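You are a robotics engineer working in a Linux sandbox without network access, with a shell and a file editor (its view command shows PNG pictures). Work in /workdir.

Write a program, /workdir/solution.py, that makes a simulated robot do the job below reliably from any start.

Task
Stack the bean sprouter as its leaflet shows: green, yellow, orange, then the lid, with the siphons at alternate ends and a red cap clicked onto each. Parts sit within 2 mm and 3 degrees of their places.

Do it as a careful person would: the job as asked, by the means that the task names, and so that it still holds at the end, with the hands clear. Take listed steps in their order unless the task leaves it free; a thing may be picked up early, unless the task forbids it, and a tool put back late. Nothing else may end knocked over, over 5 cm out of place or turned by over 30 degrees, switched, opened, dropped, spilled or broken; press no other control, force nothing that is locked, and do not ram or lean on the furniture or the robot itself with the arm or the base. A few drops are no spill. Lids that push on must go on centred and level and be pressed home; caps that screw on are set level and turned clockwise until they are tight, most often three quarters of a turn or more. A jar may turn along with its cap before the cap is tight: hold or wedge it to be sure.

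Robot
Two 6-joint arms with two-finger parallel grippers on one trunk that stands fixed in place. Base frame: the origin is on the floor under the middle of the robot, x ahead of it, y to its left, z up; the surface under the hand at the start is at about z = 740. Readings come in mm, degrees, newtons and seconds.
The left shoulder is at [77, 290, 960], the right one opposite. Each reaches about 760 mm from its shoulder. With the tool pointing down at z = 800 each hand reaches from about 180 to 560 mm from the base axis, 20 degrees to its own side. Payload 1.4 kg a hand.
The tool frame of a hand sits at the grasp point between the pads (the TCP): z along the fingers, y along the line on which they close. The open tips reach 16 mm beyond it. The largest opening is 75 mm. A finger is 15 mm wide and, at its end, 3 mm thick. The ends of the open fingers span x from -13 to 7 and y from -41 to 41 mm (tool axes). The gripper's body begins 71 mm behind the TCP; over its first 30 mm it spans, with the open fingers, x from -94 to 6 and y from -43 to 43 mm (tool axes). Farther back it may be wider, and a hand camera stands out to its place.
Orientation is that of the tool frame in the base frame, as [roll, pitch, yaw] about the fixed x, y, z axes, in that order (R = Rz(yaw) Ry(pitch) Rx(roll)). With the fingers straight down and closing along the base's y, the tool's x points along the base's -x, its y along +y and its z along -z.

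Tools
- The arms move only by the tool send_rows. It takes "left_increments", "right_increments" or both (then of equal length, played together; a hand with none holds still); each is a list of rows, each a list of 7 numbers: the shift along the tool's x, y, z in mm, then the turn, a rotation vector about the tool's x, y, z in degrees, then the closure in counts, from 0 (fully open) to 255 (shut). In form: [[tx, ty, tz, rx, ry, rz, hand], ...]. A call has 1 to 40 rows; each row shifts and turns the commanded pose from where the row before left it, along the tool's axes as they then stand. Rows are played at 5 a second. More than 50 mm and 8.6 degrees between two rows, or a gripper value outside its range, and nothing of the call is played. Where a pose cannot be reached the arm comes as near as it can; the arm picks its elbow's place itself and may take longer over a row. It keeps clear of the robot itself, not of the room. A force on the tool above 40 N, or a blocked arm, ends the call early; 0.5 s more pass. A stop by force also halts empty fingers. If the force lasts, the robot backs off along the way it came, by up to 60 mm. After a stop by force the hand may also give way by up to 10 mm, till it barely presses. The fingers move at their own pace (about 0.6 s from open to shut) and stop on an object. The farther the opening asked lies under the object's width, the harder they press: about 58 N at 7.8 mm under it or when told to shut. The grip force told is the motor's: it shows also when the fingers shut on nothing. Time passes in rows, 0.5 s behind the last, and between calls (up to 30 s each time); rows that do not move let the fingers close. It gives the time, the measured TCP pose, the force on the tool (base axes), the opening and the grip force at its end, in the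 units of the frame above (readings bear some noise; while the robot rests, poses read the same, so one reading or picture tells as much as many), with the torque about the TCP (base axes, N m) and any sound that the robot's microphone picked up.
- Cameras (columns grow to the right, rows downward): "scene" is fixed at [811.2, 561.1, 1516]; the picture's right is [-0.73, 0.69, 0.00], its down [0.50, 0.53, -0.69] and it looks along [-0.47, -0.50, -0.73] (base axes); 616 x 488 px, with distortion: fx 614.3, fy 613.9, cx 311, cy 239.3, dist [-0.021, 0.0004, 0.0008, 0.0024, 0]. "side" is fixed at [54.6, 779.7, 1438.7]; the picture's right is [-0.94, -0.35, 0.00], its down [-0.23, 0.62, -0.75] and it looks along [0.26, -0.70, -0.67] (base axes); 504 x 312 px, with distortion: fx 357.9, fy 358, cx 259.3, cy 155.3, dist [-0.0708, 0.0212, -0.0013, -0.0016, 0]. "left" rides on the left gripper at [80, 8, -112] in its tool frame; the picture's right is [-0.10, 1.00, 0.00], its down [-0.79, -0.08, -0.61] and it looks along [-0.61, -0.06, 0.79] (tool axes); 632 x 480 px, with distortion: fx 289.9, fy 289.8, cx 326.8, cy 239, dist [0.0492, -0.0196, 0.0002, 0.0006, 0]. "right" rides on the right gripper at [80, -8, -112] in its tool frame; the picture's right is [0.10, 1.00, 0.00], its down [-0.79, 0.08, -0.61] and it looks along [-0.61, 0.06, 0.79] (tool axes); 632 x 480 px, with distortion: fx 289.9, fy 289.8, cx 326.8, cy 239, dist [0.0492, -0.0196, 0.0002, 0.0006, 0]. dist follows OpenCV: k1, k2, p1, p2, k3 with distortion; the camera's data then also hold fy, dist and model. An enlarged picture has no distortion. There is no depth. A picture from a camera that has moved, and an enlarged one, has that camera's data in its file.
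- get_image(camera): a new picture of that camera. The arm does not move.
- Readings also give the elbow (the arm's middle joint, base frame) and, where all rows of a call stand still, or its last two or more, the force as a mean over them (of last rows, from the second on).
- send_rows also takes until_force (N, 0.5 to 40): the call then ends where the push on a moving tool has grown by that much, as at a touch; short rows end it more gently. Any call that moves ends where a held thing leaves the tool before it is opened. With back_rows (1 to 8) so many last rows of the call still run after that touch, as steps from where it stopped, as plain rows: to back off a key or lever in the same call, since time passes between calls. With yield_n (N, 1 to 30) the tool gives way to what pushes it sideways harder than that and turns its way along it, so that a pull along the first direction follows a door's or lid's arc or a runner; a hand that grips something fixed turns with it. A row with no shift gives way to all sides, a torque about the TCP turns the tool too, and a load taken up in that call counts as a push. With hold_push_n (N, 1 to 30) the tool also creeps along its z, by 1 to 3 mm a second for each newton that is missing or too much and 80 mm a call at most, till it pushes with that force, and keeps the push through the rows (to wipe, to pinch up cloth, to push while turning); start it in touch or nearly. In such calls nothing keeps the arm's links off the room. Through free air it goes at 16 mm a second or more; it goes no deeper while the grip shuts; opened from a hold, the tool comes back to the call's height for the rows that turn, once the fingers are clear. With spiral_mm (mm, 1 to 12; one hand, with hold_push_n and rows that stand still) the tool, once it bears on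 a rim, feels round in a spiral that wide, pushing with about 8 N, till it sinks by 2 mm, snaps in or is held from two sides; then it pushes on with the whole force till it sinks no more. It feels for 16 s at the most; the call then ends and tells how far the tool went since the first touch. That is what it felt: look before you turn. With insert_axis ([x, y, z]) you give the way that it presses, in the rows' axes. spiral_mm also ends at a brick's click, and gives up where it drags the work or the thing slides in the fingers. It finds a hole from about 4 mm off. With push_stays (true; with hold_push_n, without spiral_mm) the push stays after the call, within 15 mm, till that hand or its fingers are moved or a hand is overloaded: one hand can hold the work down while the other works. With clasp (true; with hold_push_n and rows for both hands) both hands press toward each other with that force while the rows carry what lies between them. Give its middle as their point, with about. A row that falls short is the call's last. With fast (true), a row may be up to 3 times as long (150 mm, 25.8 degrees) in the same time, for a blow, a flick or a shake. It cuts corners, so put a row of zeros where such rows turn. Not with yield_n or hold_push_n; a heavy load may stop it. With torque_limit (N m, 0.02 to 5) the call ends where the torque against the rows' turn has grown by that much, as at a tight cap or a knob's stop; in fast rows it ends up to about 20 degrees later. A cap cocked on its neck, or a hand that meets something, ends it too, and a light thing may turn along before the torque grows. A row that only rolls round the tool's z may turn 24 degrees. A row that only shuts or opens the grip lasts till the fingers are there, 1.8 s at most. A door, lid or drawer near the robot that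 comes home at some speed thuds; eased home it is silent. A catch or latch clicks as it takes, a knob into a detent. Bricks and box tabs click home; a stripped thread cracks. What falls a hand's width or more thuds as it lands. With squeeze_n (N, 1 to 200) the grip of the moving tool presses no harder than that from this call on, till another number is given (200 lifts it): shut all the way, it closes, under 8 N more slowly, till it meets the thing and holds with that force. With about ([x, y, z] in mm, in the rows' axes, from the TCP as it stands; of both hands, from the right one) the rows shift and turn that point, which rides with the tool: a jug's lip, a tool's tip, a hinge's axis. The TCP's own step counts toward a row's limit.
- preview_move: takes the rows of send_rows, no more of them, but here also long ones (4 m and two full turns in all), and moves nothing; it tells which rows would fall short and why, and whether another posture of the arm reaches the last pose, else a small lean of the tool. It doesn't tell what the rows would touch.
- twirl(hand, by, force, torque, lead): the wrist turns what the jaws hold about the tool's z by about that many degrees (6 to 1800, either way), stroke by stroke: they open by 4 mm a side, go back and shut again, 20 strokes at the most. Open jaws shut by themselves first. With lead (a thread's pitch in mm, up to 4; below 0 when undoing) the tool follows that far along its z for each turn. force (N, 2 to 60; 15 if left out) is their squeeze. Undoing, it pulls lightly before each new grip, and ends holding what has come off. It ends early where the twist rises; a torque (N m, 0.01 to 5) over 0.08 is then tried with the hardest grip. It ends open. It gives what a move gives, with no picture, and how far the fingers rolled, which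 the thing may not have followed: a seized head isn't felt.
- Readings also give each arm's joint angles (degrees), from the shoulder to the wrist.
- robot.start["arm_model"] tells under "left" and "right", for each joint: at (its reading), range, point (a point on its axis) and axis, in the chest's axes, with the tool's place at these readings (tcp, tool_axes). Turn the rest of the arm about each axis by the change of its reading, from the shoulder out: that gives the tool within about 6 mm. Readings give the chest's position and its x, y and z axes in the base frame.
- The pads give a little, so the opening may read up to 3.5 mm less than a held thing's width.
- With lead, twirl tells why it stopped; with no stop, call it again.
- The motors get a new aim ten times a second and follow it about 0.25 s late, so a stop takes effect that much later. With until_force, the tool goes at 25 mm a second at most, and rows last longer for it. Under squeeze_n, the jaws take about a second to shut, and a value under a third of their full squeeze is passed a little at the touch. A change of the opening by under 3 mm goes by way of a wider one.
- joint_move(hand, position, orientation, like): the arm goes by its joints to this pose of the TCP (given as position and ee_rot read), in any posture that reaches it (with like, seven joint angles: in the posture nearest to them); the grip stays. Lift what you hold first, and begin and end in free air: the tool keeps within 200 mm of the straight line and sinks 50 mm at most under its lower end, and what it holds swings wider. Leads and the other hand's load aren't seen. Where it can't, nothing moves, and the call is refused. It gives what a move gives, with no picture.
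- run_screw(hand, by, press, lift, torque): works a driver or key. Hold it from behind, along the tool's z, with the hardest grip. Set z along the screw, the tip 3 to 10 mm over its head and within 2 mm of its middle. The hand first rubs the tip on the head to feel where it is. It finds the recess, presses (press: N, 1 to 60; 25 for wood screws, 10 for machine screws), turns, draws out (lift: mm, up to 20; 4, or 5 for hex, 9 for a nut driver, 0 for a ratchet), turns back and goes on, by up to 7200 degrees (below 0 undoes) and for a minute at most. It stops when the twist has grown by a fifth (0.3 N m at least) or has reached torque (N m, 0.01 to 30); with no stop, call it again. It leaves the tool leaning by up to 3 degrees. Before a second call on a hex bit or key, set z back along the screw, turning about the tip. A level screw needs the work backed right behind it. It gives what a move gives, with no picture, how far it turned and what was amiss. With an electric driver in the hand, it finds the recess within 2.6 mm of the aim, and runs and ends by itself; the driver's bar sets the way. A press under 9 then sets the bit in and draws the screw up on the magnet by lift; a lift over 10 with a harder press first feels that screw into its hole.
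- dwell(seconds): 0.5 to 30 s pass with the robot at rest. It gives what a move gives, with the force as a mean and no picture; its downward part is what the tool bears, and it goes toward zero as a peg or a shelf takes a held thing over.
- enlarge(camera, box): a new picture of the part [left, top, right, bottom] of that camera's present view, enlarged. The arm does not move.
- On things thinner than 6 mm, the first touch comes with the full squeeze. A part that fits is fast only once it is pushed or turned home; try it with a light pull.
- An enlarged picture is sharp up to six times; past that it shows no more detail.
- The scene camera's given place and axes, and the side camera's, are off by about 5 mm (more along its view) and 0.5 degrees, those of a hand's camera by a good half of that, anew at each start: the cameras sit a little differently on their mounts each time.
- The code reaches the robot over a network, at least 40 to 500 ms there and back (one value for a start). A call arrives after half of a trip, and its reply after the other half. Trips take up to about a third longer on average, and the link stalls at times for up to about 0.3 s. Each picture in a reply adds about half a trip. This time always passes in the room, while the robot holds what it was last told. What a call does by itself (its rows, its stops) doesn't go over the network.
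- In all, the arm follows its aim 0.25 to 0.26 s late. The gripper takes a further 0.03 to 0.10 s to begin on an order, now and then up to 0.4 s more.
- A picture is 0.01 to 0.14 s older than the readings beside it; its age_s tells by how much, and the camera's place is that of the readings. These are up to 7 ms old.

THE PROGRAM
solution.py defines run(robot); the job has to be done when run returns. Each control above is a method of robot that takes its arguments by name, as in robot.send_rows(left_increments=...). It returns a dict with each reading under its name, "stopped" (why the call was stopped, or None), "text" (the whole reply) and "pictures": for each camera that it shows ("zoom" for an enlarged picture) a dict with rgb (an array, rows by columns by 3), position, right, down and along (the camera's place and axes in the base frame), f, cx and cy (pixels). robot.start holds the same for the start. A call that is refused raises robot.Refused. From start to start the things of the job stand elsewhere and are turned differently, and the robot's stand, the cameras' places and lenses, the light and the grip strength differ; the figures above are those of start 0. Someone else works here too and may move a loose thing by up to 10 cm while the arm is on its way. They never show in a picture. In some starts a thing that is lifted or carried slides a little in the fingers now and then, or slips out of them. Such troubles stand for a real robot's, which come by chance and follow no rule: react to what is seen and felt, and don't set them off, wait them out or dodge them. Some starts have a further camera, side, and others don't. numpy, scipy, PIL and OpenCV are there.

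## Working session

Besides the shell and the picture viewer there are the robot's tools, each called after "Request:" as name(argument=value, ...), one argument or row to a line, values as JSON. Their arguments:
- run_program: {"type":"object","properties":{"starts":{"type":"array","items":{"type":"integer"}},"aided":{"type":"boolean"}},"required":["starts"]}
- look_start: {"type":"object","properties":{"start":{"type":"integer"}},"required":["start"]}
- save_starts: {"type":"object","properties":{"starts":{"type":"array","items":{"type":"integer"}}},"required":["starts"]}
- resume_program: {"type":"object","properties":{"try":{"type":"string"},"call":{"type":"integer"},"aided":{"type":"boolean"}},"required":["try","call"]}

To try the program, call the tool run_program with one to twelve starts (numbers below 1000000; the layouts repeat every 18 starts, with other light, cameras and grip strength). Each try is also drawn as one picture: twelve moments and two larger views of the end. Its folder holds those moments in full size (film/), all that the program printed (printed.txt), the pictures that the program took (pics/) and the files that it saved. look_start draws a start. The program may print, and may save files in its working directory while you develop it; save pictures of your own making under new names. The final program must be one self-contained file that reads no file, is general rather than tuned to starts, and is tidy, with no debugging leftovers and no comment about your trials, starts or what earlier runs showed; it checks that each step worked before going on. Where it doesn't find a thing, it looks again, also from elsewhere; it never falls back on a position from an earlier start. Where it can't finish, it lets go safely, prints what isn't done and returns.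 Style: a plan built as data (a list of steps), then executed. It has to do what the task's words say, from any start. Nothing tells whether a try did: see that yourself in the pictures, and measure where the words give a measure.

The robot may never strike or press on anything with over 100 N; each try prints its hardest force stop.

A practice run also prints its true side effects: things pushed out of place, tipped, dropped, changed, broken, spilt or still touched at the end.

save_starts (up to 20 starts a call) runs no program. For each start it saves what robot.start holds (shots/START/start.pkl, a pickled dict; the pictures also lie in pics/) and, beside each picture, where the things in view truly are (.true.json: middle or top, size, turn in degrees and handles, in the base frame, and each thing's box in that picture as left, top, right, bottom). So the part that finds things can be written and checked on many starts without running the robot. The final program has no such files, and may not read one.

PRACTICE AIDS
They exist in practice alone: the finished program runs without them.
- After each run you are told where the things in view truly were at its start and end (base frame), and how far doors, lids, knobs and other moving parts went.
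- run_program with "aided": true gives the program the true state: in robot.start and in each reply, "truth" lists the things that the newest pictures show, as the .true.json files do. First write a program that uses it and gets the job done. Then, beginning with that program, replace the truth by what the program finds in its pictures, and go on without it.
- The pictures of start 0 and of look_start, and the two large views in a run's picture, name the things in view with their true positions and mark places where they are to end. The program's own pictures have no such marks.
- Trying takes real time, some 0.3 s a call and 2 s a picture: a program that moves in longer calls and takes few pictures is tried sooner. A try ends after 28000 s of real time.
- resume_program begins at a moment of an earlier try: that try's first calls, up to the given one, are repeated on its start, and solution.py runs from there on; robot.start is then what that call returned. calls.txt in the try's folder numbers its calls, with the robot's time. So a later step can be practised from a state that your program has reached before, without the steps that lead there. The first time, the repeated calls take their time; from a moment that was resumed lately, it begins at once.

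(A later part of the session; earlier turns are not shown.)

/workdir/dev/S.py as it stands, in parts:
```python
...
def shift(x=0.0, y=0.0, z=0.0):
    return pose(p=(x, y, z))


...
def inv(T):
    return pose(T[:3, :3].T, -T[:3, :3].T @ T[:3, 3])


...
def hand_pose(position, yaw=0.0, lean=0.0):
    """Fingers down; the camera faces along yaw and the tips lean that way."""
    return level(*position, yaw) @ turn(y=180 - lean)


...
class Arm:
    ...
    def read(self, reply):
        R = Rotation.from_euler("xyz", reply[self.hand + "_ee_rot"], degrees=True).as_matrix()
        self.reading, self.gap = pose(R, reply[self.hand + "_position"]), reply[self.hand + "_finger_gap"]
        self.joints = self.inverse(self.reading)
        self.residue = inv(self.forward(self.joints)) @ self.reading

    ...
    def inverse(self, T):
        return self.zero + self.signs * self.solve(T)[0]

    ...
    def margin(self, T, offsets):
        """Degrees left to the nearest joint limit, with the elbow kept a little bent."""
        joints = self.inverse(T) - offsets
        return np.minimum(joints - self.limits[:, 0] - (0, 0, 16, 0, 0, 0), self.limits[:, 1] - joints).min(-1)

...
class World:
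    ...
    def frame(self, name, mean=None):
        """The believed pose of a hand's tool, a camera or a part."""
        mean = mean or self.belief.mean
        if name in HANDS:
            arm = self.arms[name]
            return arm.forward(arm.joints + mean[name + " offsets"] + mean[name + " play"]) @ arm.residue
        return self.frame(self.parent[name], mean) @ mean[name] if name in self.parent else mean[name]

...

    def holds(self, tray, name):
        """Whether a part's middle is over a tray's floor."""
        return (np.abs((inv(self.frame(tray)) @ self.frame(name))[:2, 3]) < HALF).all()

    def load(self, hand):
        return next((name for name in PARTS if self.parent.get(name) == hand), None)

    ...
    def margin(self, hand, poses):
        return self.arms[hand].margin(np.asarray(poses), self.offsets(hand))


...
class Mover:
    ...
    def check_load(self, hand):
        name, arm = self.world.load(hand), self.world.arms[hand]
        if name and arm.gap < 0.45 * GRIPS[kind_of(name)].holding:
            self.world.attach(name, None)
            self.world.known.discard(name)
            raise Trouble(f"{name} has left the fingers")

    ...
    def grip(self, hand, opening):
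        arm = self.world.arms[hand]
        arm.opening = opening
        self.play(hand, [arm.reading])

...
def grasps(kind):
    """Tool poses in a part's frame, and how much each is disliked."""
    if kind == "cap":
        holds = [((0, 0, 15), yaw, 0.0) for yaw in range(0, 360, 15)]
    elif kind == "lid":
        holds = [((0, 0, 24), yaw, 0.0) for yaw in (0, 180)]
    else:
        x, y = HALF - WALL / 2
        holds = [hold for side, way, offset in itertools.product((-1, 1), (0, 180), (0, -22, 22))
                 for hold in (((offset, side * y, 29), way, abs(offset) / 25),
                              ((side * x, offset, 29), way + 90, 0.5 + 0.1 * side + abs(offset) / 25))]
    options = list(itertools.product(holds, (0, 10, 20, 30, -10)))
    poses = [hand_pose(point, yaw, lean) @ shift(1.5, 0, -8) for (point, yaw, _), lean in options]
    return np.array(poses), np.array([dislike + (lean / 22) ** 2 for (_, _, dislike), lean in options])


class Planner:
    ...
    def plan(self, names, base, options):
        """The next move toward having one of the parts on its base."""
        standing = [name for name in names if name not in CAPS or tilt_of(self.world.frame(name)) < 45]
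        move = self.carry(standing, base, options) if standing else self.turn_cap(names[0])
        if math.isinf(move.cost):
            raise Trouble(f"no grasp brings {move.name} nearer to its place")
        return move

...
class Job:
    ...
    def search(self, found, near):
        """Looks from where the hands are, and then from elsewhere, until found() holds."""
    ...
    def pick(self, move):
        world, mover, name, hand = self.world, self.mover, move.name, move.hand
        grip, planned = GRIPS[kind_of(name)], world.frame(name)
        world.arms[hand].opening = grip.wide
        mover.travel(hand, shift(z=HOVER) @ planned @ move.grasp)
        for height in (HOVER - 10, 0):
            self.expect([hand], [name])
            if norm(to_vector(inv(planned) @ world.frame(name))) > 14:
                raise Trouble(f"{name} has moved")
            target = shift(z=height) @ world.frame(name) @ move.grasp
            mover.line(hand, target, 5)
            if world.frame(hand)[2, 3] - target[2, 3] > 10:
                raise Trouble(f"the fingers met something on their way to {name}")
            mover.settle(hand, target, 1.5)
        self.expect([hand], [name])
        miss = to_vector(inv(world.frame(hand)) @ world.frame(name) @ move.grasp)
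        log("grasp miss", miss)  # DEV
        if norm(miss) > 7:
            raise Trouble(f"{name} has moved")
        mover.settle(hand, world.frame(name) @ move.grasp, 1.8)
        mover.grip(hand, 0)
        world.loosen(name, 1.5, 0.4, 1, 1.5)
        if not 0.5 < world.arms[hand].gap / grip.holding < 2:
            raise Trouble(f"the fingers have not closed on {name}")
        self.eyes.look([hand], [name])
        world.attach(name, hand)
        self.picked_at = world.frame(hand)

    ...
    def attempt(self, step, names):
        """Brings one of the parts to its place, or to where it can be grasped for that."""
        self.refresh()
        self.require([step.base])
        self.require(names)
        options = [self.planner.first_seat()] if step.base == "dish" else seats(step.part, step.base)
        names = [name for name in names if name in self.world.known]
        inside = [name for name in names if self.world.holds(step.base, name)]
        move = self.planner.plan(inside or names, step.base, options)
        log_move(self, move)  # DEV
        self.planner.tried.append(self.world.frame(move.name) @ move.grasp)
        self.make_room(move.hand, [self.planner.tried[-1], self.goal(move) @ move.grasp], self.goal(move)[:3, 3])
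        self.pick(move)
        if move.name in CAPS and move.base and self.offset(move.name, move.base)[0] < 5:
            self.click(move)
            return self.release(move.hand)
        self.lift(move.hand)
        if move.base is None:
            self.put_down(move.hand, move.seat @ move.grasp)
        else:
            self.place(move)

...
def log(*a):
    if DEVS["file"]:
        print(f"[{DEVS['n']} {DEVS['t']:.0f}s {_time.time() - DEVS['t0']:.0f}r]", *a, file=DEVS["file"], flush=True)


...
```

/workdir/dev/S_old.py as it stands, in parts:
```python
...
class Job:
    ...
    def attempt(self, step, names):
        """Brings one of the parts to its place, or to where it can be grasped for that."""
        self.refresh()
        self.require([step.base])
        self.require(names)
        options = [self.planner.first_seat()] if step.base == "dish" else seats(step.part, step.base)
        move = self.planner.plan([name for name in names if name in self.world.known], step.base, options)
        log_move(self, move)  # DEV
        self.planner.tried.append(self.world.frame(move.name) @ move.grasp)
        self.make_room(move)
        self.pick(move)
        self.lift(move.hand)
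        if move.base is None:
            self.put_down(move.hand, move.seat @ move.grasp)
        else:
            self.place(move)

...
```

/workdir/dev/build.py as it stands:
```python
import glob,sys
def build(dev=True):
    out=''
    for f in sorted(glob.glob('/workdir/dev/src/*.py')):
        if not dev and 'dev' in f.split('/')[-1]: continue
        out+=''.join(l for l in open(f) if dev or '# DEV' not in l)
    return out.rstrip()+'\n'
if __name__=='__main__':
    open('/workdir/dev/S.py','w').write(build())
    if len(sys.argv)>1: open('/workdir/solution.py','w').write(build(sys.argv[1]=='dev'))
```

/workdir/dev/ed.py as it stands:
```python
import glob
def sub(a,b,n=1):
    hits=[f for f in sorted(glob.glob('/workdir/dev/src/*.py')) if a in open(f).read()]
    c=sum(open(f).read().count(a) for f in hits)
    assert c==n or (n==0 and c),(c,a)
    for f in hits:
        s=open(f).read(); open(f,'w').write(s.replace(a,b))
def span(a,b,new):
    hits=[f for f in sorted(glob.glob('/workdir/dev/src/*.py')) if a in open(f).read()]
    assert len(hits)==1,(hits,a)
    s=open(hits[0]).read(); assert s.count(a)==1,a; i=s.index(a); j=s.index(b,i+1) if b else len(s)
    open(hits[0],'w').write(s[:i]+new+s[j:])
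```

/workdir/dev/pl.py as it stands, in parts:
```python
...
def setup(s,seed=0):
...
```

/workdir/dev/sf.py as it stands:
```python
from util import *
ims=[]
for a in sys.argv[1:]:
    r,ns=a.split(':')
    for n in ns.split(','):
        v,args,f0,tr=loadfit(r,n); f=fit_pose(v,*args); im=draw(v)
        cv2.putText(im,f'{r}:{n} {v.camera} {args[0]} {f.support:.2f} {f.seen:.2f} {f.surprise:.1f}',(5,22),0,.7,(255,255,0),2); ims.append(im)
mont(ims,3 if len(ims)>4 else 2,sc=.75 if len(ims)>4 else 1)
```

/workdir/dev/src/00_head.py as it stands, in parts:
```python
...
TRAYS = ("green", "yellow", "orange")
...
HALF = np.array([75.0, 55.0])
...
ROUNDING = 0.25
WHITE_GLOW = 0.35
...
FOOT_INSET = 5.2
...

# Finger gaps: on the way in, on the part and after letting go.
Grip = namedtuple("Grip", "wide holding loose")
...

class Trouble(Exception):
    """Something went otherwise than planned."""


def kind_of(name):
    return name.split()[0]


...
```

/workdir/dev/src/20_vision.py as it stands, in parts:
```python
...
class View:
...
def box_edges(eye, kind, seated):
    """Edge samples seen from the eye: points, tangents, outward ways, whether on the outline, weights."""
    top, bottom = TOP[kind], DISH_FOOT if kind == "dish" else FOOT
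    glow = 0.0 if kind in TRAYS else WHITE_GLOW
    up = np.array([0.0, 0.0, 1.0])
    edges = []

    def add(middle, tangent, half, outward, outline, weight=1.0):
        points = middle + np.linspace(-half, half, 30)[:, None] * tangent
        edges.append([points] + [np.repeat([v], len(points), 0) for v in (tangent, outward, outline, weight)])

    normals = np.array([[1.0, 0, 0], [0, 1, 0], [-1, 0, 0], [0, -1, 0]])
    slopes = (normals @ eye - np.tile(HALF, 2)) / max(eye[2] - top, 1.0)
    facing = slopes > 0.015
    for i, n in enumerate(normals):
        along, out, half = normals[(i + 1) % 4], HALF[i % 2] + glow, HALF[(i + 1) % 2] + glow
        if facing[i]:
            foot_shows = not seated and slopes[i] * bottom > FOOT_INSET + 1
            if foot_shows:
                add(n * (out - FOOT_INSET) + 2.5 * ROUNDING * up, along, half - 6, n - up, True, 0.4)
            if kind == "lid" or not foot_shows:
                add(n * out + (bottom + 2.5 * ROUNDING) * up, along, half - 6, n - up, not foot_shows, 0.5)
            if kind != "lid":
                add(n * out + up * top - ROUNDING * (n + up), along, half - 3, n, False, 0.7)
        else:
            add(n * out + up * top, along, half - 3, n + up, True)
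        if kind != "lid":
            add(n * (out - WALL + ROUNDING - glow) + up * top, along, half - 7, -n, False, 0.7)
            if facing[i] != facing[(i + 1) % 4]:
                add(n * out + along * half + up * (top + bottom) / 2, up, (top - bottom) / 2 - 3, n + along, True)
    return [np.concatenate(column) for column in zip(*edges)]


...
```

```bash
cd /workdir/dev; python3 - <<'EOF'
from pl import *
st,w,p=setup(11); a=w.arms['left']; print(a.limits.T, a.links, a.wrist)
T=w.frame('dish')@shift(z=146)
for yaw in (0,90,180,270):
  for lean in (-20,0,10,20,30,40):
    G=T@hand_pose((0,0,24),yaw,lean)@shift(1.5,0,-8)
    m=[a.margin(shift(z=z)@G,0) for z in (0,20,36)]
    if m[0]>-15: print(yaw,lean,a.inverse(G).round(),np.round(m))
EOF
```

```text
[[-148.  -88.    2.  -88.    2. -118.]
 [ 173.  118.  175.   88.  178.  118.]] [264.05 252.16  74.02] [ -43.98   -0.02 -166.29]
0 0 [ 6. 68. 14. 98. 90. 69.] [-10. -12. -14.]
0 10 [  9.  67.  14.  96. 100.  72.] [ -8. -10. -12.]
0 20 [ 13.  56.  35.  84. 109.  75.] [  4.  -5. -10.]
0 30 [ 16.  52.  45.  77. 119.  77.] [11.  5. -2.]
0 40 [ 19.  49.  52.  73. 130.  80.] [15. 10.  5.]
180 -20 [ 22.  50.  52.  76. 110. -95.] [12.  8.  3.]
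180 0 [  15.   56.   35.   88.   90. -102.] [ -0. -10. -15.]
180 10 [  12.   67.   14.  102.   80. -106.] [-14. -16. -18.]
270 0 [ 12.  69.  14.  97.  90. -15.] [ -9. -11. -13.]
270 10 [ 11.  67.  14.  90.  87. -16.] [-4. -4. -5.]
270 20 [ 10.  44.  59.  59.  84. -16.] [29. 24. 20.]
270 30 [  8.  33.  79.  40.  81. -16.] [48. 44. 40.]
270 40 [  7.  25.  94.  22.  77. -15.] [66. 62. 58.]
```

```bash
cd /workdir/dev; python3 - <<'EOF'
from ed import *
span("# Finger gaps: on the way in","class Trouble","""# Finger gaps: on the way in, the least and the most on the part, and after letting go.
Grip = namedtuple("Grip", "wide least most loose")
GRIPS = {"cap": Grip(34, 7, 24, 26), "lid": Grip(72, 7, 56, 64), **{tray: Grip(30, 1.1, 5, 18) for tray in TRAYS}}


""")
sub("arm.gap < 0.45 * GRIPS[kind_of(name)].holding","arm.gap < GRIPS[kind_of(name)].least")
sub("if not 0.5 < world.arms[hand].gap / grip.holding < 2:","if not grip.least < world.arms[hand].gap < grip.most:")
sub("holds = [((0, 0, 24), yaw, 0.0) for yaw in (0, 180)]","holds = [((0, 0, 24), yaw, yaw % 180 / 90) for yaw in (0, 90, 180, 270)]")
sub("(0, 10, 20, 30, -10)))","range(-30, 41, 10)))")
span("    def holds(self, tray, name):","    def load(","""    def beside(self, tray, name):
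        \"\"\"How far a part's middle is outside a tray's walls, seen from above.\"\"\"
        return norm(np.maximum(np.abs((inv(self.frame(tray)) @ self.frame(name))[:2, 3]) - HALF, 0))

""")
sub("""        names = [name for name in names if name in self.world.known]
        inside = [name for name in names if self.world.holds(step.base, name)]
        move = self.planner.plan(inside or names, step.base, options)
""","""        move = self.planner.plan([name for name in names if name in self.world.known], step.base, options)
""")
sub("""        \"\"\"The next move toward having one of the parts on its base.\"\"\"
""","""        \"\"\"The next move toward having one of the parts on its base; one that the stack would shut in goes first.\"\"\"
        names = sorted(names, key=lambda name: self.world.beside(base, name))
        if self.world.beside(base, names[0]) < 90:
            names = names[:1]
""")
EOF
cd ..; python3 dev/build.py; export OMP_NUM_THREADS=1 OPENBLAS_NUM_THREADS=1; python3 dev/pl.py 0 1
```

```text
0/0: gL0.7 cL1.5 yR1.1 cL1.4 oL2.1 cL2.2 lL1.8 2s
0/1: gL0.7 cL1.5 yR1.1 cL1.5 oL2.1 cR2.2 lL1.9 2s
1/0: gL1.1 cR2.9 yR1.1 cR1.8 oL2.2 cR3.1 lR1.6 1s
1/1: gL1.2 cR2.9 yR1.1 cR1.7 oL2.2 cR3.1 lR1.6 1s
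2/0: gL1.4 cL2.1 yR4.8 cL4.3 oL2.9 cL2.8 lL4.4 1s
2/1: gL1.6 cL2.3 yR4.8 cL4.3 oL3.1 cL2.8 lL4.4 1s
3/0: gL0.6 cL1.6 yL1.4 cL1.4 oL2.3 cL2.2 lL1.8 1s
3/1: gL0.6 cL1.6 yR1.4 cL1.4 oL2.3 cL2.1 lL1.9 1s
4/0: gL0.7 cL1.6 yR2.5 cL1.7 oL1.0 cL2.5 lL2.8 1s
4/1: gL0.7 cL1.7 yR2.5 cL2.0 oL1.4 cL2.6 lL2.8 1s
5/0: gL1.0 cL2.8 yL1.7 cL1.4 oL1.5 cL2.0 lL1.3 1s
5/1: gL1.0 cL2.8 yL1.7 cL1.4 oL1.5 cL2.3 lL1.6 1s
6/0: gL1.1 cL1.8 yR3.8 cL4.3 oL5.0> oL1.6 cL3.0 lL4.9 6s
6/1: gL1.1 cL1.9 yR3.8 cL4.3 oL5.0> oL1.6 cL3.0 lL4.9 5s
7/0: gL2.3 cR1.6 yR1.4 cR3.0 oL3.5 cR2.5 lR2.6 1s
7/1: gL2.3 cR1.6 yR1.4 cR3.0 oL3.7 cR2.4 lR2.4 1s
8/0: gL0.7 cL1.4 yL1.2 cL1.4 oL0.7 cL1.6 lL4.6 1s
8/1: gL0.7 cL1.4 yL1.4 cL1.4 oL0.8 cL1.8 lL5.3 1s
9/0: gL0.6 cL1.3 yL0.9 cL1.4 oL1.0 cL3.3 lL1.0 1s
9/1: gL0.6 cL1.3 yL1.0 cL1.4 oL1.3 cL3.3 lL1.1 1s
10/0: gL0.7 cL1.9 yR1.2 cL2.5 oL1.5 cL1.6 lL1.8 2s
10/1: gL0.7 cL1.9 yR1.2 cL2.7 oL1.6 cL1.8 lL1.8 2s
11/0: gL0.9 cL2.4 yL5.2 cL2.2 oL6.2> oL1.0 cL2.9 lL2.9 7s
11/1: gL0.9 cL2.4 yL5.2 cL2.4 oL6.4> oL1.2 cL2.9 lL3.0 6s
12/0: gL0.7 cL6.0 yL1.5 cL3.4 oL2.5 cL2.2 lL3.2 1s
12/1: gL0.7 cL6.1 yL1.8 cL3.9 oL3.1 cL2.6 lL3.6 1s
13/0: gL0.6 cL1.5 yL5.8 cL1.4 oL2.8 cL1.6 lL1.2 1s
13/1: gL0.6 cL1.5 yL5.8 cL1.5 oL3.5 cL1.6 lL1.4 1s
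14/0: gL0.7 cL1.5 yR1.9 cL1.6 oL1.8 cL1.6 lL1.8 1s
14/1: gL0.7 cL1.5 yR1.9 cL1.8 oL1.7 cL1.9 lL2.0 1s
15/0: gL0.7 cL1.6 yR2.2 cL2.5 oL1.1 cL1.8 lR2.7 1s
15/1: gL0.9 cL2.1 yR1.7 cL1.6 oL1.5 cL2.8 lR2.6 1s
16/0: gL0.6 cL4.5 yL1.0 cL1.8 oL0.8 cL3.7 lL0.9 2s
16/1: gL0.6 cL4.5 yL1.1 cL1.8 oL0.9 cL3.9 lL1.0 2s
17/0: gL0.7 cL1.6 yR1.8 cR2.7 oL1.1 cR6.1 lR1.7 2s
17/1: gL0.8 cR1.6 yR1.7 cR2.7 oL1.2 cR5.8 lR1.6 2s
```

```bash
cd /workdir/dev; grep -n "GRIPS\|Move(\|\.grasps\|grip\b" src/*.py | cut -c1-190
```

```text
src/00_head.py:61:GRIPS = {"cap": Grip(34, 7, 24, 26), "lid": Grip(72, 7, 56, 64), **{tray: Grip(30, 1.1, 5, 18) for tray in TRAYS}}
src/60_motion.py:34:        if name and arm.gap < GRIPS[kind_of(name)].least:
src/60_motion.py:80:    def grip(self, hand, opening):
src/70_planner.py:28:        self.grasps = {kind: grasps(kind) for kind in GRIPS}
src/70_planner.py:51:        return self.costs(T @ self.grasps[kind][0], blocks, opening)
src/70_planner.py:54:        total = picking + placing + self.grasps[kind_of(name)][1]
src/70_planner.py:56:        return Move(total[hand, grasp], name, HANDS[hand], self.grasps[kind_of(name)][0][grasp], base, seat)
src/70_planner.py:62:        placings = [self.grasp_costs(kind, below @ seat, blocks, GRIPS[kind].loose) for seat in options]
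src/70_planner.py:70:        cameras = (T @ self.grasps[kind][0] @ self.world.belief.mean["left camera"])[:, :3, 3]
src/70_planner.py:72:        return self.grasp_costs(kind, T, blocks, GRIPS[kind].wide) + 4 * ~seen
src/70_planner.py:102:        T, blocks, wide = self.world.frame(name), self.world.blocks([name]), GRIPS["cap"].wide
src/70_planner.py:121:                    moves.append(Move(total.min(), name, hand, inv(T) @ pick, None, ends[np.argmin(total)]))
src/70_planner.py:143:                there = self.grasp_costs(kind, T, blocks, GRIPS[kind].wide)
src/80_job.py:83:        grip, planned = GRIPS[kind_of(name)], world.frame(name)
src/80_job.py:84:        world.arms[hand].opening = grip.wide
src/80_job.py:101:        mover.grip(hand, 0)
src/80_job.py:103:        if not grip.least < world.arms[hand].gap < grip.most:
src/80_job.py:213:        grip = GRIPS[kind_of(name)]
src/80_job.py:216:        self.mover.grip(hand, grip.loose)
src/80_job.py:250:                    self.mover.grip(hand, max(world.arms[hand].opening, 26))
```

```bash
cd /workdir; dev/lg 23_8 364 470 | grep -E "miss|enter|watch|loos"; echo; dev/lg 23_11 428 620 | grep -E "miss|enter|watch|loos"; echo; dev/lg 23_6 266 338 | grep -E "miss|enter|watch|loos"
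```

```text
364 loosened orange scene orange
364 watch right 573 dist 567 elev 0.37 frame 0.05
371 loosened left offsets left lid
371 loosened lid left lid
375 grasp miss [0.3 -1.2 1.4 0.1 0.2 0]
382 watch right 313 dist 362 elev 0.39 frame 0.0
388 loosened right offsets right orange
388 loosened orange right orange
394 loosened left offsets scene lid
394 loosened left offsets side lid
394 miss [-0.4 -2.7 12.7 -0.5 -0.4 -0.3] relerr [-1.9 1 1.7]
399 loosened left offsets side lid
399 miss [-0.2 0.6 11.1 0 0.3 0] relerr [-1.9 0.9 1.1]
404 loosened right offsets right orange
404 loosened orange right orange
404 loosened right offsets right lid
404 loosened left offsets right lid
404 loosened lid right lid
404 enter [-0.3 2.4 5.8 2 0.3 0] relerr [-1.3 1.8 1.8]
411 loosened right offsets right orange
411 loosened left offsets scene lid
411 loosened orange side orange
411 miss [0.8 -0.4 10.4 -0.8 0.7 -0.6] relerr [-1.7 1.3 0.4]
417 loosened left offsets side lid
417 miss [0.9 -1.3 12.4 0 -0.2 0] relerr [-2.7 1.6 1.4]
423 loosened left offsets scene lid
423 miss [0.2 1.1 11.8 0.3 -0.4 0] relerr [-1.4 0.8 1.8]
429 loosened left offsets side lid
429 miss [0.4 -1 11.8 -0.3 -0.4 -0.3] relerr [-2.3 2 1.8]
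436 loosened left offsets scene lid
436 miss [0.3 1.4 11.3 0.3 0.2 0.2] relerr [-1.2 1.5 1.4]
441 enter [0.9 2.9 8.4 1.1 -0.2 0.1] relerr [-1 0.7 1.4]
448 loosened right offsets right lid
448 loosened left offsets right lid
448 miss [1.7 0.3 10 0.1 0.7 0] relerr [-0.5 0.2 1]
454 miss [0.5 0 12.8 0 0 0] relerr [-1.5 0.5 0.8]
459 enter [-0.2 0.5 0.8 0.2 0.2 -0.1] relerr [0.2 0.1 0.8]
465 watch left 73 dist 263 elev 0.79 frame 0.0
467 watch right 175 dist 383 elev 0.63 frame 0.0

428 watch right 461 dist 554 elev 0.41 frame 0.0
440 grasp miss [-0.6 -0.7 -0.3 0.1 -0.3 0]
451 watch right 353 dist 327 elev 0.46 frame 0.08
461 loosened cap 3 left cap 3
471 miss [0.3 -1.6 17.4 -0.2 -0.7 0] relerr [1.6 1 -0.1]
480 miss [-0.2 0 17.1 0.1 -0.5 0] relerr [0.8 0.6 0.6]
489 enter [0.5 1.7 11.7 0.3 -1 0] relerr [1.2 1.7 1.2]
500 miss [-0.3 -1.2 15.7 -0.1 0.4 0] relerr [1.4 1.4 0.2]
510 miss [0.2 0 17.2 0 0.3 0] relerr [1.3 1.3 0.7]
519 enter [0.6 1.4 11.7 -0.2 -0.2 0] relerr [1.3 0.4 1.2]
530 miss [-0.2 -1.4 15.9 -0.1 0.2 0] relerr [1.4 1.2 0.4]
539 miss [0.1 0.5 16.8 -0.1 -0.3 0] relerr [0.5 0.8 0.3]
548 enter [0.5 1.5 11.4 0 -0.6 0] relerr [1.2 1.5 0.9]
559 miss [0 -0.4 17 -0.1 0.3 0] relerr [1.1 1 0.5]
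568 enter [0.1 -0.6 12.8 -0.1 -0.5 0] relerr [0 -0.2 2.3]
579 miss [-0.9 0.1 16.2 -0.5 0.6 0] relerr [0.6 1.9 0.6]
588 enter [-0.1 1 12.7 -0.1 0.2 0] relerr [0.4 1.3 1.1]
600 miss [0.4 -1 16.8 0.2 0.7 0] relerr [1.1 1.3 0.2]
609 enter [1.7 -0.4 14.5 0.1 0 0] relerr [0.4 1.3 1]

266 watch right 181 dist 386 elev 0.58 frame 0.04
278 grasp miss [0.6 0 -0.5 -0.1 -0.1 0.2]
285 watch right 241 dist 371 elev 0.48 frame 0.01
291 loosened orange left orange
298 loosened left offsets side orange
298 loosened orange side orange
298 miss [-9.2 8.2 9.7 3.8 4.9 4.1] relerr [-8.6 2.3 -1.4]
307 loosened left offsets right orange
307 loosened right offsets right orange
307 loosened orange right orange
307 miss [8.9 -8.1 13.4 -3.5 -5 -4.2] relerr [-0.4 -1.2 0.3]
312 loosened left offsets scene orange
312 loosened orange scene orange
312 miss [-0.2 -1 13.8 -0.3 -0.3 0.2] relerr [-0.4 -0.4 0.8]
318 loosened orange left orange
318 miss [0.8 0.8 11.8 0.2 -0.1 0] relerr [0.1 -0.5 0.8]
324 miss [-0.4 -0.7 10.9 -0.2 -0.1 0.2] relerr [0.4 -0.2 0.9]
329 loosened left offsets left yellow
329 enter [-0.3 0 0.7 -0.2 -0.1 -0.1] relerr [-0.8 -0.5 0.7]
338 watch right 452 dist 548 elev 0.42 frame 0.0
```

```bash
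cd /workdir; W=130 dev/lg 23_8 429 429 'zzz' | cut -d' ' -f2-22
```

```text
fit#851 left lid sup 1.00 seen 0.71 sur 0.2 sc 1.8 d [0 0 -0.1 0 0 0] true [450 170
fit#852 right orange sup 0.88 seen 0.67 sur 0.3 sc 2.7 d [0.2 -0.2 -0.2 0 0 0] true [449 172
fit#853 right lid sup 0.71 seen 0.91 sur 0.9 sc 2.8 d [0 0.6 -0.1 0 -0.3 0] true [450 170
fit#854 right lid sup 0.75 seen 0.91 sur 1 sc 2.8 d [3.4 -0.8 0.8 0 0.2 -0.4] true [450 170
fit#855 right lid sup 0.75 seen 0.91 sur 0.5 sc 2.8 d [3.5 -1 0.9 0 0.2 -0.3] true [450 170
fit#856 scene orange sup 0.48 seen 0.23 sur 1.2 sc 2.7 d [0.5 -1.8 -4.8 0 0 0] true [449 172
fit#857 scene orange sup 0.85 seen 0.23 sur 0.2 sc 2.7 d [0.5 1.1 -0.1 0 0 -0.3] true [449 172
fit#858 scene lid sup 1.00 seen 0.39 sur 0.6 sc 2.9 d [0.2 0 0.6 0 0 -0.1] true [450 170
fit#859 side orange sup 0.85 seen 0.67 sur 1.1 sc 1.4 d [1.7 1.8 2.1 -0.1 0 0] true [449 172
fit#860 side orange sup 0.87 seen 0.67 sur 0.6 sc 1.4 d [1.5 1.5 1.4 0 -0.1 0] true [449 172
fit#861 side lid sup 0.70 seen 0.68 sur 0.8 sc 1.5 d [0.1 -0.1 -0.2 0.1 0.1 0] true [450 170
fit#862 side lid sup 0.98 seen 0.69 sur 0.4 sc 1.5 d [0 -1.5 0 -0.2 0.2 -0.2] true [450 170
loosened left offsets side lid
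fit#863 left lid sup 1.00 seen 0.71 sur 0.1 sc 1.8 d [0 0 0 0 0 0] true [450 170
fit#864 right orange sup 0.89 seen 0.64 sur 0.2 sc 2.7 d [0.1 -0.2 -0.1 0 0 0] true [449 172
fit#865 right lid sup 0.72 seen 0.91 sur 1.1 sc 2.8 d [-0.3 0.4 0.2 0.2 -0.3 0] true [450 170
fit#866 scene orange sup 0.55 seen 0.16 sur 1.2 sc 2.7 d [0.5 -1.8 -5 0 0 0] true [449 172
fit#867 scene lid sup 0.53 seen 0.39 sur 0.3 sc 2.9 d [0.1 -0.3 0.8 0 0 0.1] true [450 170
fit#868 side orange sup 0.83 seen 0.59 sur 0.8 sc 1.4 d [1.7 1.8 2.2 0 0 0] true [449 172
fit#869 side lid sup 0.98 seen 0.69 sur 0.4 sc 1.5 d [0.4 0.4 -0.6 0 0.1 0] true [450 170
miss [0.4 -1 11.8 -0.3 -0.4 -0.3] relerr [-2.3 2 1.8]
```

```bash
cd /workdir; python3 dev/sf.py 23_8:853,858,862,852
```

```text
(no output)
```

View /workdir/pics/a.png

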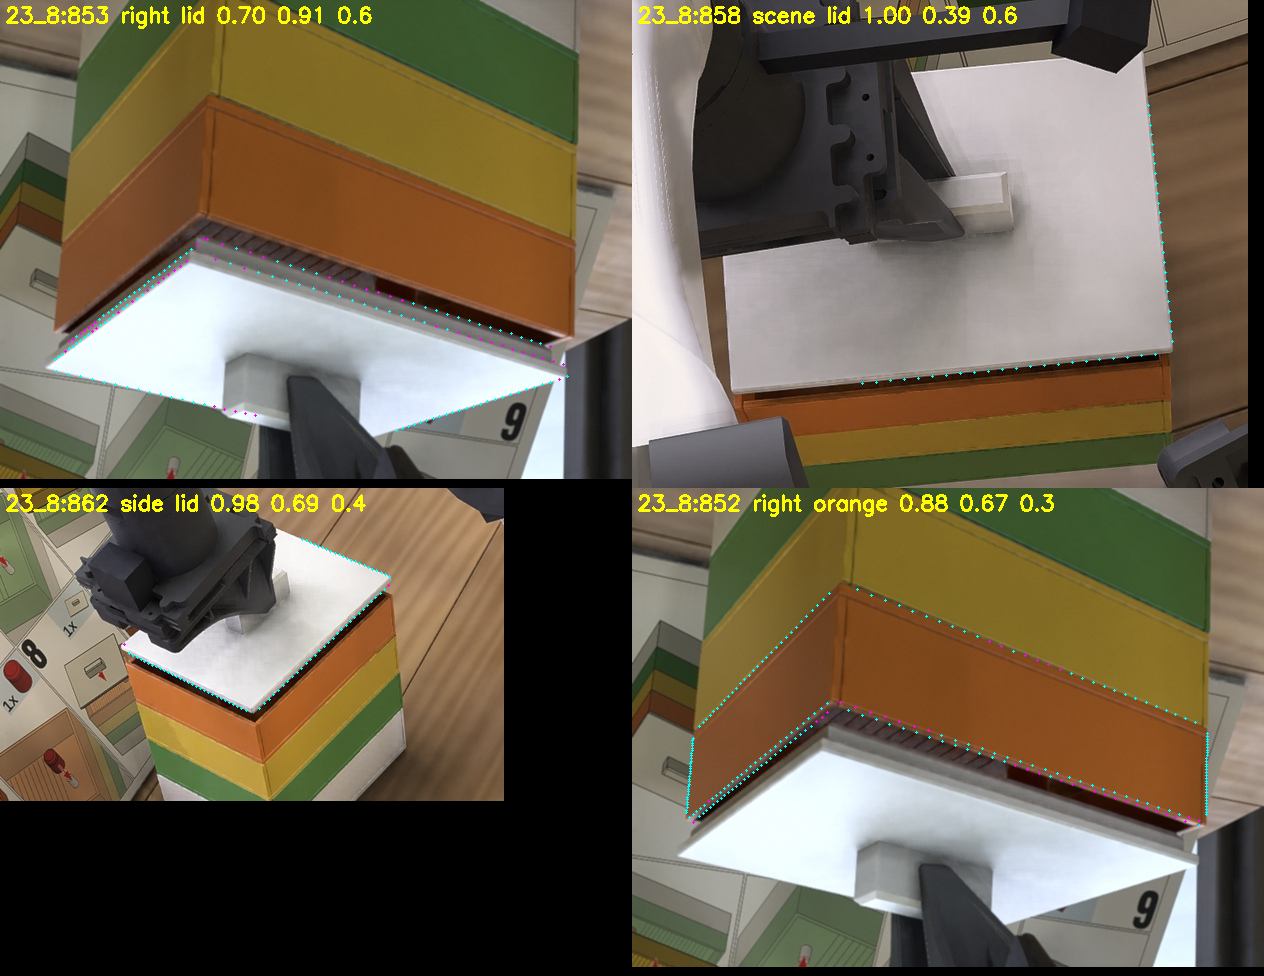

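```bash
cd /workdir/dev; cat > e3 <<'EOF'
#!/bin/bash
cd /workdir; export OMP_NUM_THREADS=1 OPENBLAS_NUM_THREADS=1; python3 dev/build.py; python3 dev/ev2.py 23_8 23_6 22_3 22_7 22_9 20_1 20_2 20_4 20_5 >/dev/null; python3 - <<E
import pickle,numpy as np
np.set_printoptions(precision=2,suppress=True)
R=pickle.load(open('/tmp/ev2.pkl','rb'))
for k in ('lid','green'):
  for up in (1,0):
    a=np.array([x[3] for x in R if x[2]==k and (x[3][5]>41)==up]); print(k,up,len(a),'mean',a[:,:3].mean(0),'rms',np.sqrt((a[:,:3]**2).mean(0)),'sup',a[:,3:5].mean(0))
E
EOF
chmod +x e3; ./e3; python3 - <<'EOF'
from ed import *
span("            foot_shows = not seated","        else:\n            add(n * out + up * top, along","""            if not seated and slopes[i] * bottom > FOOT_INSET + 1:
                add(n * (out - FOOT_INSET) + 2.5 * ROUNDING * up, along, half - 6, n - up, True, 0.4)
            else:
                add(n * out + (bottom + 2.5 * ROUNDING) * up, along, half - 6, n - up, True, 0.5)
            add(n * out + up * top - ROUNDING * (n + up), along, half - 3, n, False, 0.7)
""")
EOF
./e3
```

```text
lid 1 24 mean [-0.13  0.67 -1.96] rms [0.78 0.94 2.59] sup [0.87 0.87]
lid 0 31 mean [-0.22  0.93 -0.89] rms [0.58 1.13 1.84] sup [0.83 0.98]
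green 1 20 mean [ 0.03  0.6  -2.22] rms [0.39 0.84 2.56] sup [0.87 0.86]
green 0 31 mean [-0.04  0.91 -1.58] rms [0.38 1.01 1.83] sup [0.87 0.91]
lid 1 24 mean [-0.08  0.68 -1.22] rms [0.86 1.12 1.9 ] sup [0.87 0.67]
lid 0 31 mean [-0.32  0.88 -1.04] rms [0.89 1.14 2.19] sup [0.83 0.87]
green 1 20 mean [ 0.03  0.6  -2.22] rms [0.39 0.84 2.56] sup [0.87 0.86]
green 0 31 mean [-0.04  0.91 -1.58] rms [0.38 1.01 1.83] sup [0.87 0.91]
```

```bash
cd /workdir/dev; python3 - <<'EOF'
from ed import *
sub("""            add(n * out + up * top - ROUNDING * (n + up), along, half - 3, n, False, 0.7)
""","""            if kind != "lid" or slopes[i] > 1.2:
                add(n * out + up * top - ROUNDING * (n + up), along, half - 3, n, False, 0.7)
""")
EOF
./e3; sed -i 's/^WHITE_GLOW = .*/WHITE_GLOW = 0.0/' src/00_head.py; echo; ./e3;  sed -i 's/^WHITE_GLOW = .*/WHITE_GLOW = 0.6/' src/00_head.py; echo; ./e3; sed -i 's/^WHITE_GLOW = .*/WHITE_GLOW = 0.35/' src/00_head.py
```

```text
lid 1 24 mean [-0.    0.71 -1.82] rms [0.93 0.97 2.4 ] sup [0.87 0.93]
lid 0 31 mean [-0.41  0.89 -0.97] rms [0.92 1.11 2.16] sup [0.83 0.97]
green 1 20 mean [ 0.03  0.6  -2.22] rms [0.39 0.84 2.56] sup [0.87 0.86]
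green 0 31 mean [-0.04  0.91 -1.58] rms [0.38 1.01 1.83] sup [0.87 0.91]

lid 1 24 mean [-0.11  0.66 -2.8 ] rms [1.   0.99 3.37] sup [0.87 0.93]
lid 0 31 mean [-0.34  0.98 -2.04] rms [0.85 1.19 2.68] sup [0.83 0.97]
green 1 18 mean [-0.11  0.78 -0.13] rms [0.49 1.01 1.3 ] sup [0.85 0.85]
green 0 33 mean [-0.02  1.01 -0.02] rms [0.42 1.08 1.  ] sup [0.84 0.91]

lid 1 24 mean [-0.03  0.77 -0.91] rms [0.89 1.   1.91] sup [0.87 0.94]
lid 0 31 mean [-0.34  0.9  -0.17] rms [0.93 1.11 1.77] sup [0.83 0.95]
green 1 29 mean [ 0.05  0.74 -3.85] rms [0.35 0.97 4.12] sup [0.89 0.88]
green 0 22 mean [-0.14  0.75 -1.92] rms [0.48 0.89 2.15] sup [0.8 0.9]
```

```bash
cd /workdir/dev; python3 - <<'EOF'
from ed import *
sub("WHITE_GLOW = 0.35","LID_GLOW = 0.45")
sub("glow = 0.0 if kind in TRAYS else WHITE_GLOW",'glow = LID_GLOW if kind == "lid" else 0.0')
EOF
./e3
cat > rel.py <<'EOF'
import sys,re,glob,numpy as np
np.set_printoptions(precision=2,suppress=True)
E={}
for f in [f for r in sys.argv[1:] for f in glob.glob(f'/workdir/runs/{int(r):03d}_*/log.txt')]:
    L=open(f).read().split('\n'); cur=None
    for i,l in enumerate(L):
        if ' MOVE ' in l: cur=l.split('MOVE ')[1].split()[0]; cur=cur if cur in('cap','lid','green') else 'tray'
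        if '] sits' in l and '] sits' in L[i-1]:
            e=[np.array(x.split(),float) for x in re.findall(r'err \[([^]]*)\]',l)]
            if len(e)==2: E.setdefault('sits '+cur,[]).append(e[0]-e[1])
        m=re.search(r'\] (miss|enter) .*relerr \[([^]]*)\]',l)
        if m and 'nan' not in l: E.setdefault(m[1]+' '+cur,[]).append(np.array(m[2].split(),float))
for k in sorted(E):
    a=np.array(E[k]); print(k,len(a),'mean',a.mean(0),'rms',np.sqrt((a**2).mean(0)),'max',np.abs(a).max(0))
EOF
python3 rel.py 23
```

```text
lid 1 24 mean [-0.07  0.75 -1.27] rms [0.89 1.   2.2 ] sup [0.87 0.94]
lid 0 31 mean [-0.35  0.91 -0.56] rms [0.9  1.13 1.85] sup [0.83 0.97]
green 1 18 mean [-0.11  0.78 -0.13] rms [0.49 1.01 1.3 ] sup [0.85 0.85]
green 0 33 mean [-0.02  1.01 -0.02] rms [0.42 1.08 1.  ] sup [0.84 0.91]
enter cap 17 mean [0.22 0.26 0.82] rms [0.68 0.86 0.97] max [1.3 1.7 2.3]
enter green 7 mean [ 0.36 -0.17  1.26] rms [0.54 0.49 1.27] max [0.8 0.7 1.5]
enter lid 4 mean [-0.8   0.65  1.25] rms [0.99 0.97 1.31] max [1.3 1.8 1.8]
enter tray 10 mean [-0.39 -0.03  0.31] rms [0.54 0.42 0.67] max [0.8 0.9 1.2]
miss cap 26 mean [0.4  0.3  0.63] rms [0.88 0.92 0.81] max [1.6 1.9 1.5]
miss green 13 mean [ 0.01 -0.26  0.88] rms [0.38 0.4  0.95] max [0.7 0.7 1.8]
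miss lid 11 mean [-1.51  1.02  1.1 ] rms [1.65 1.14 1.24] max [2.7 2.  1.8]
miss tray 18 mean [-0.64 -0.22  0.31] rms [2.06 0.71 0.75] max [8.6 2.3 1.4]
sits green 4 mean [ 0.15 -0.28  0.1 ] rms [0.22 0.36 0.1 ] max [0.3 0.5 0.1]
sits lid 2 mean [-0.1  0.3  0.1] rms [0.81 0.42 0.1 ] max [0.9 0.6 0.1]
sits tray 8 mean [-0.3   0.11  0.04] rms [0.59 0.38 0.06] max [0.9 0.6 0.1]
```

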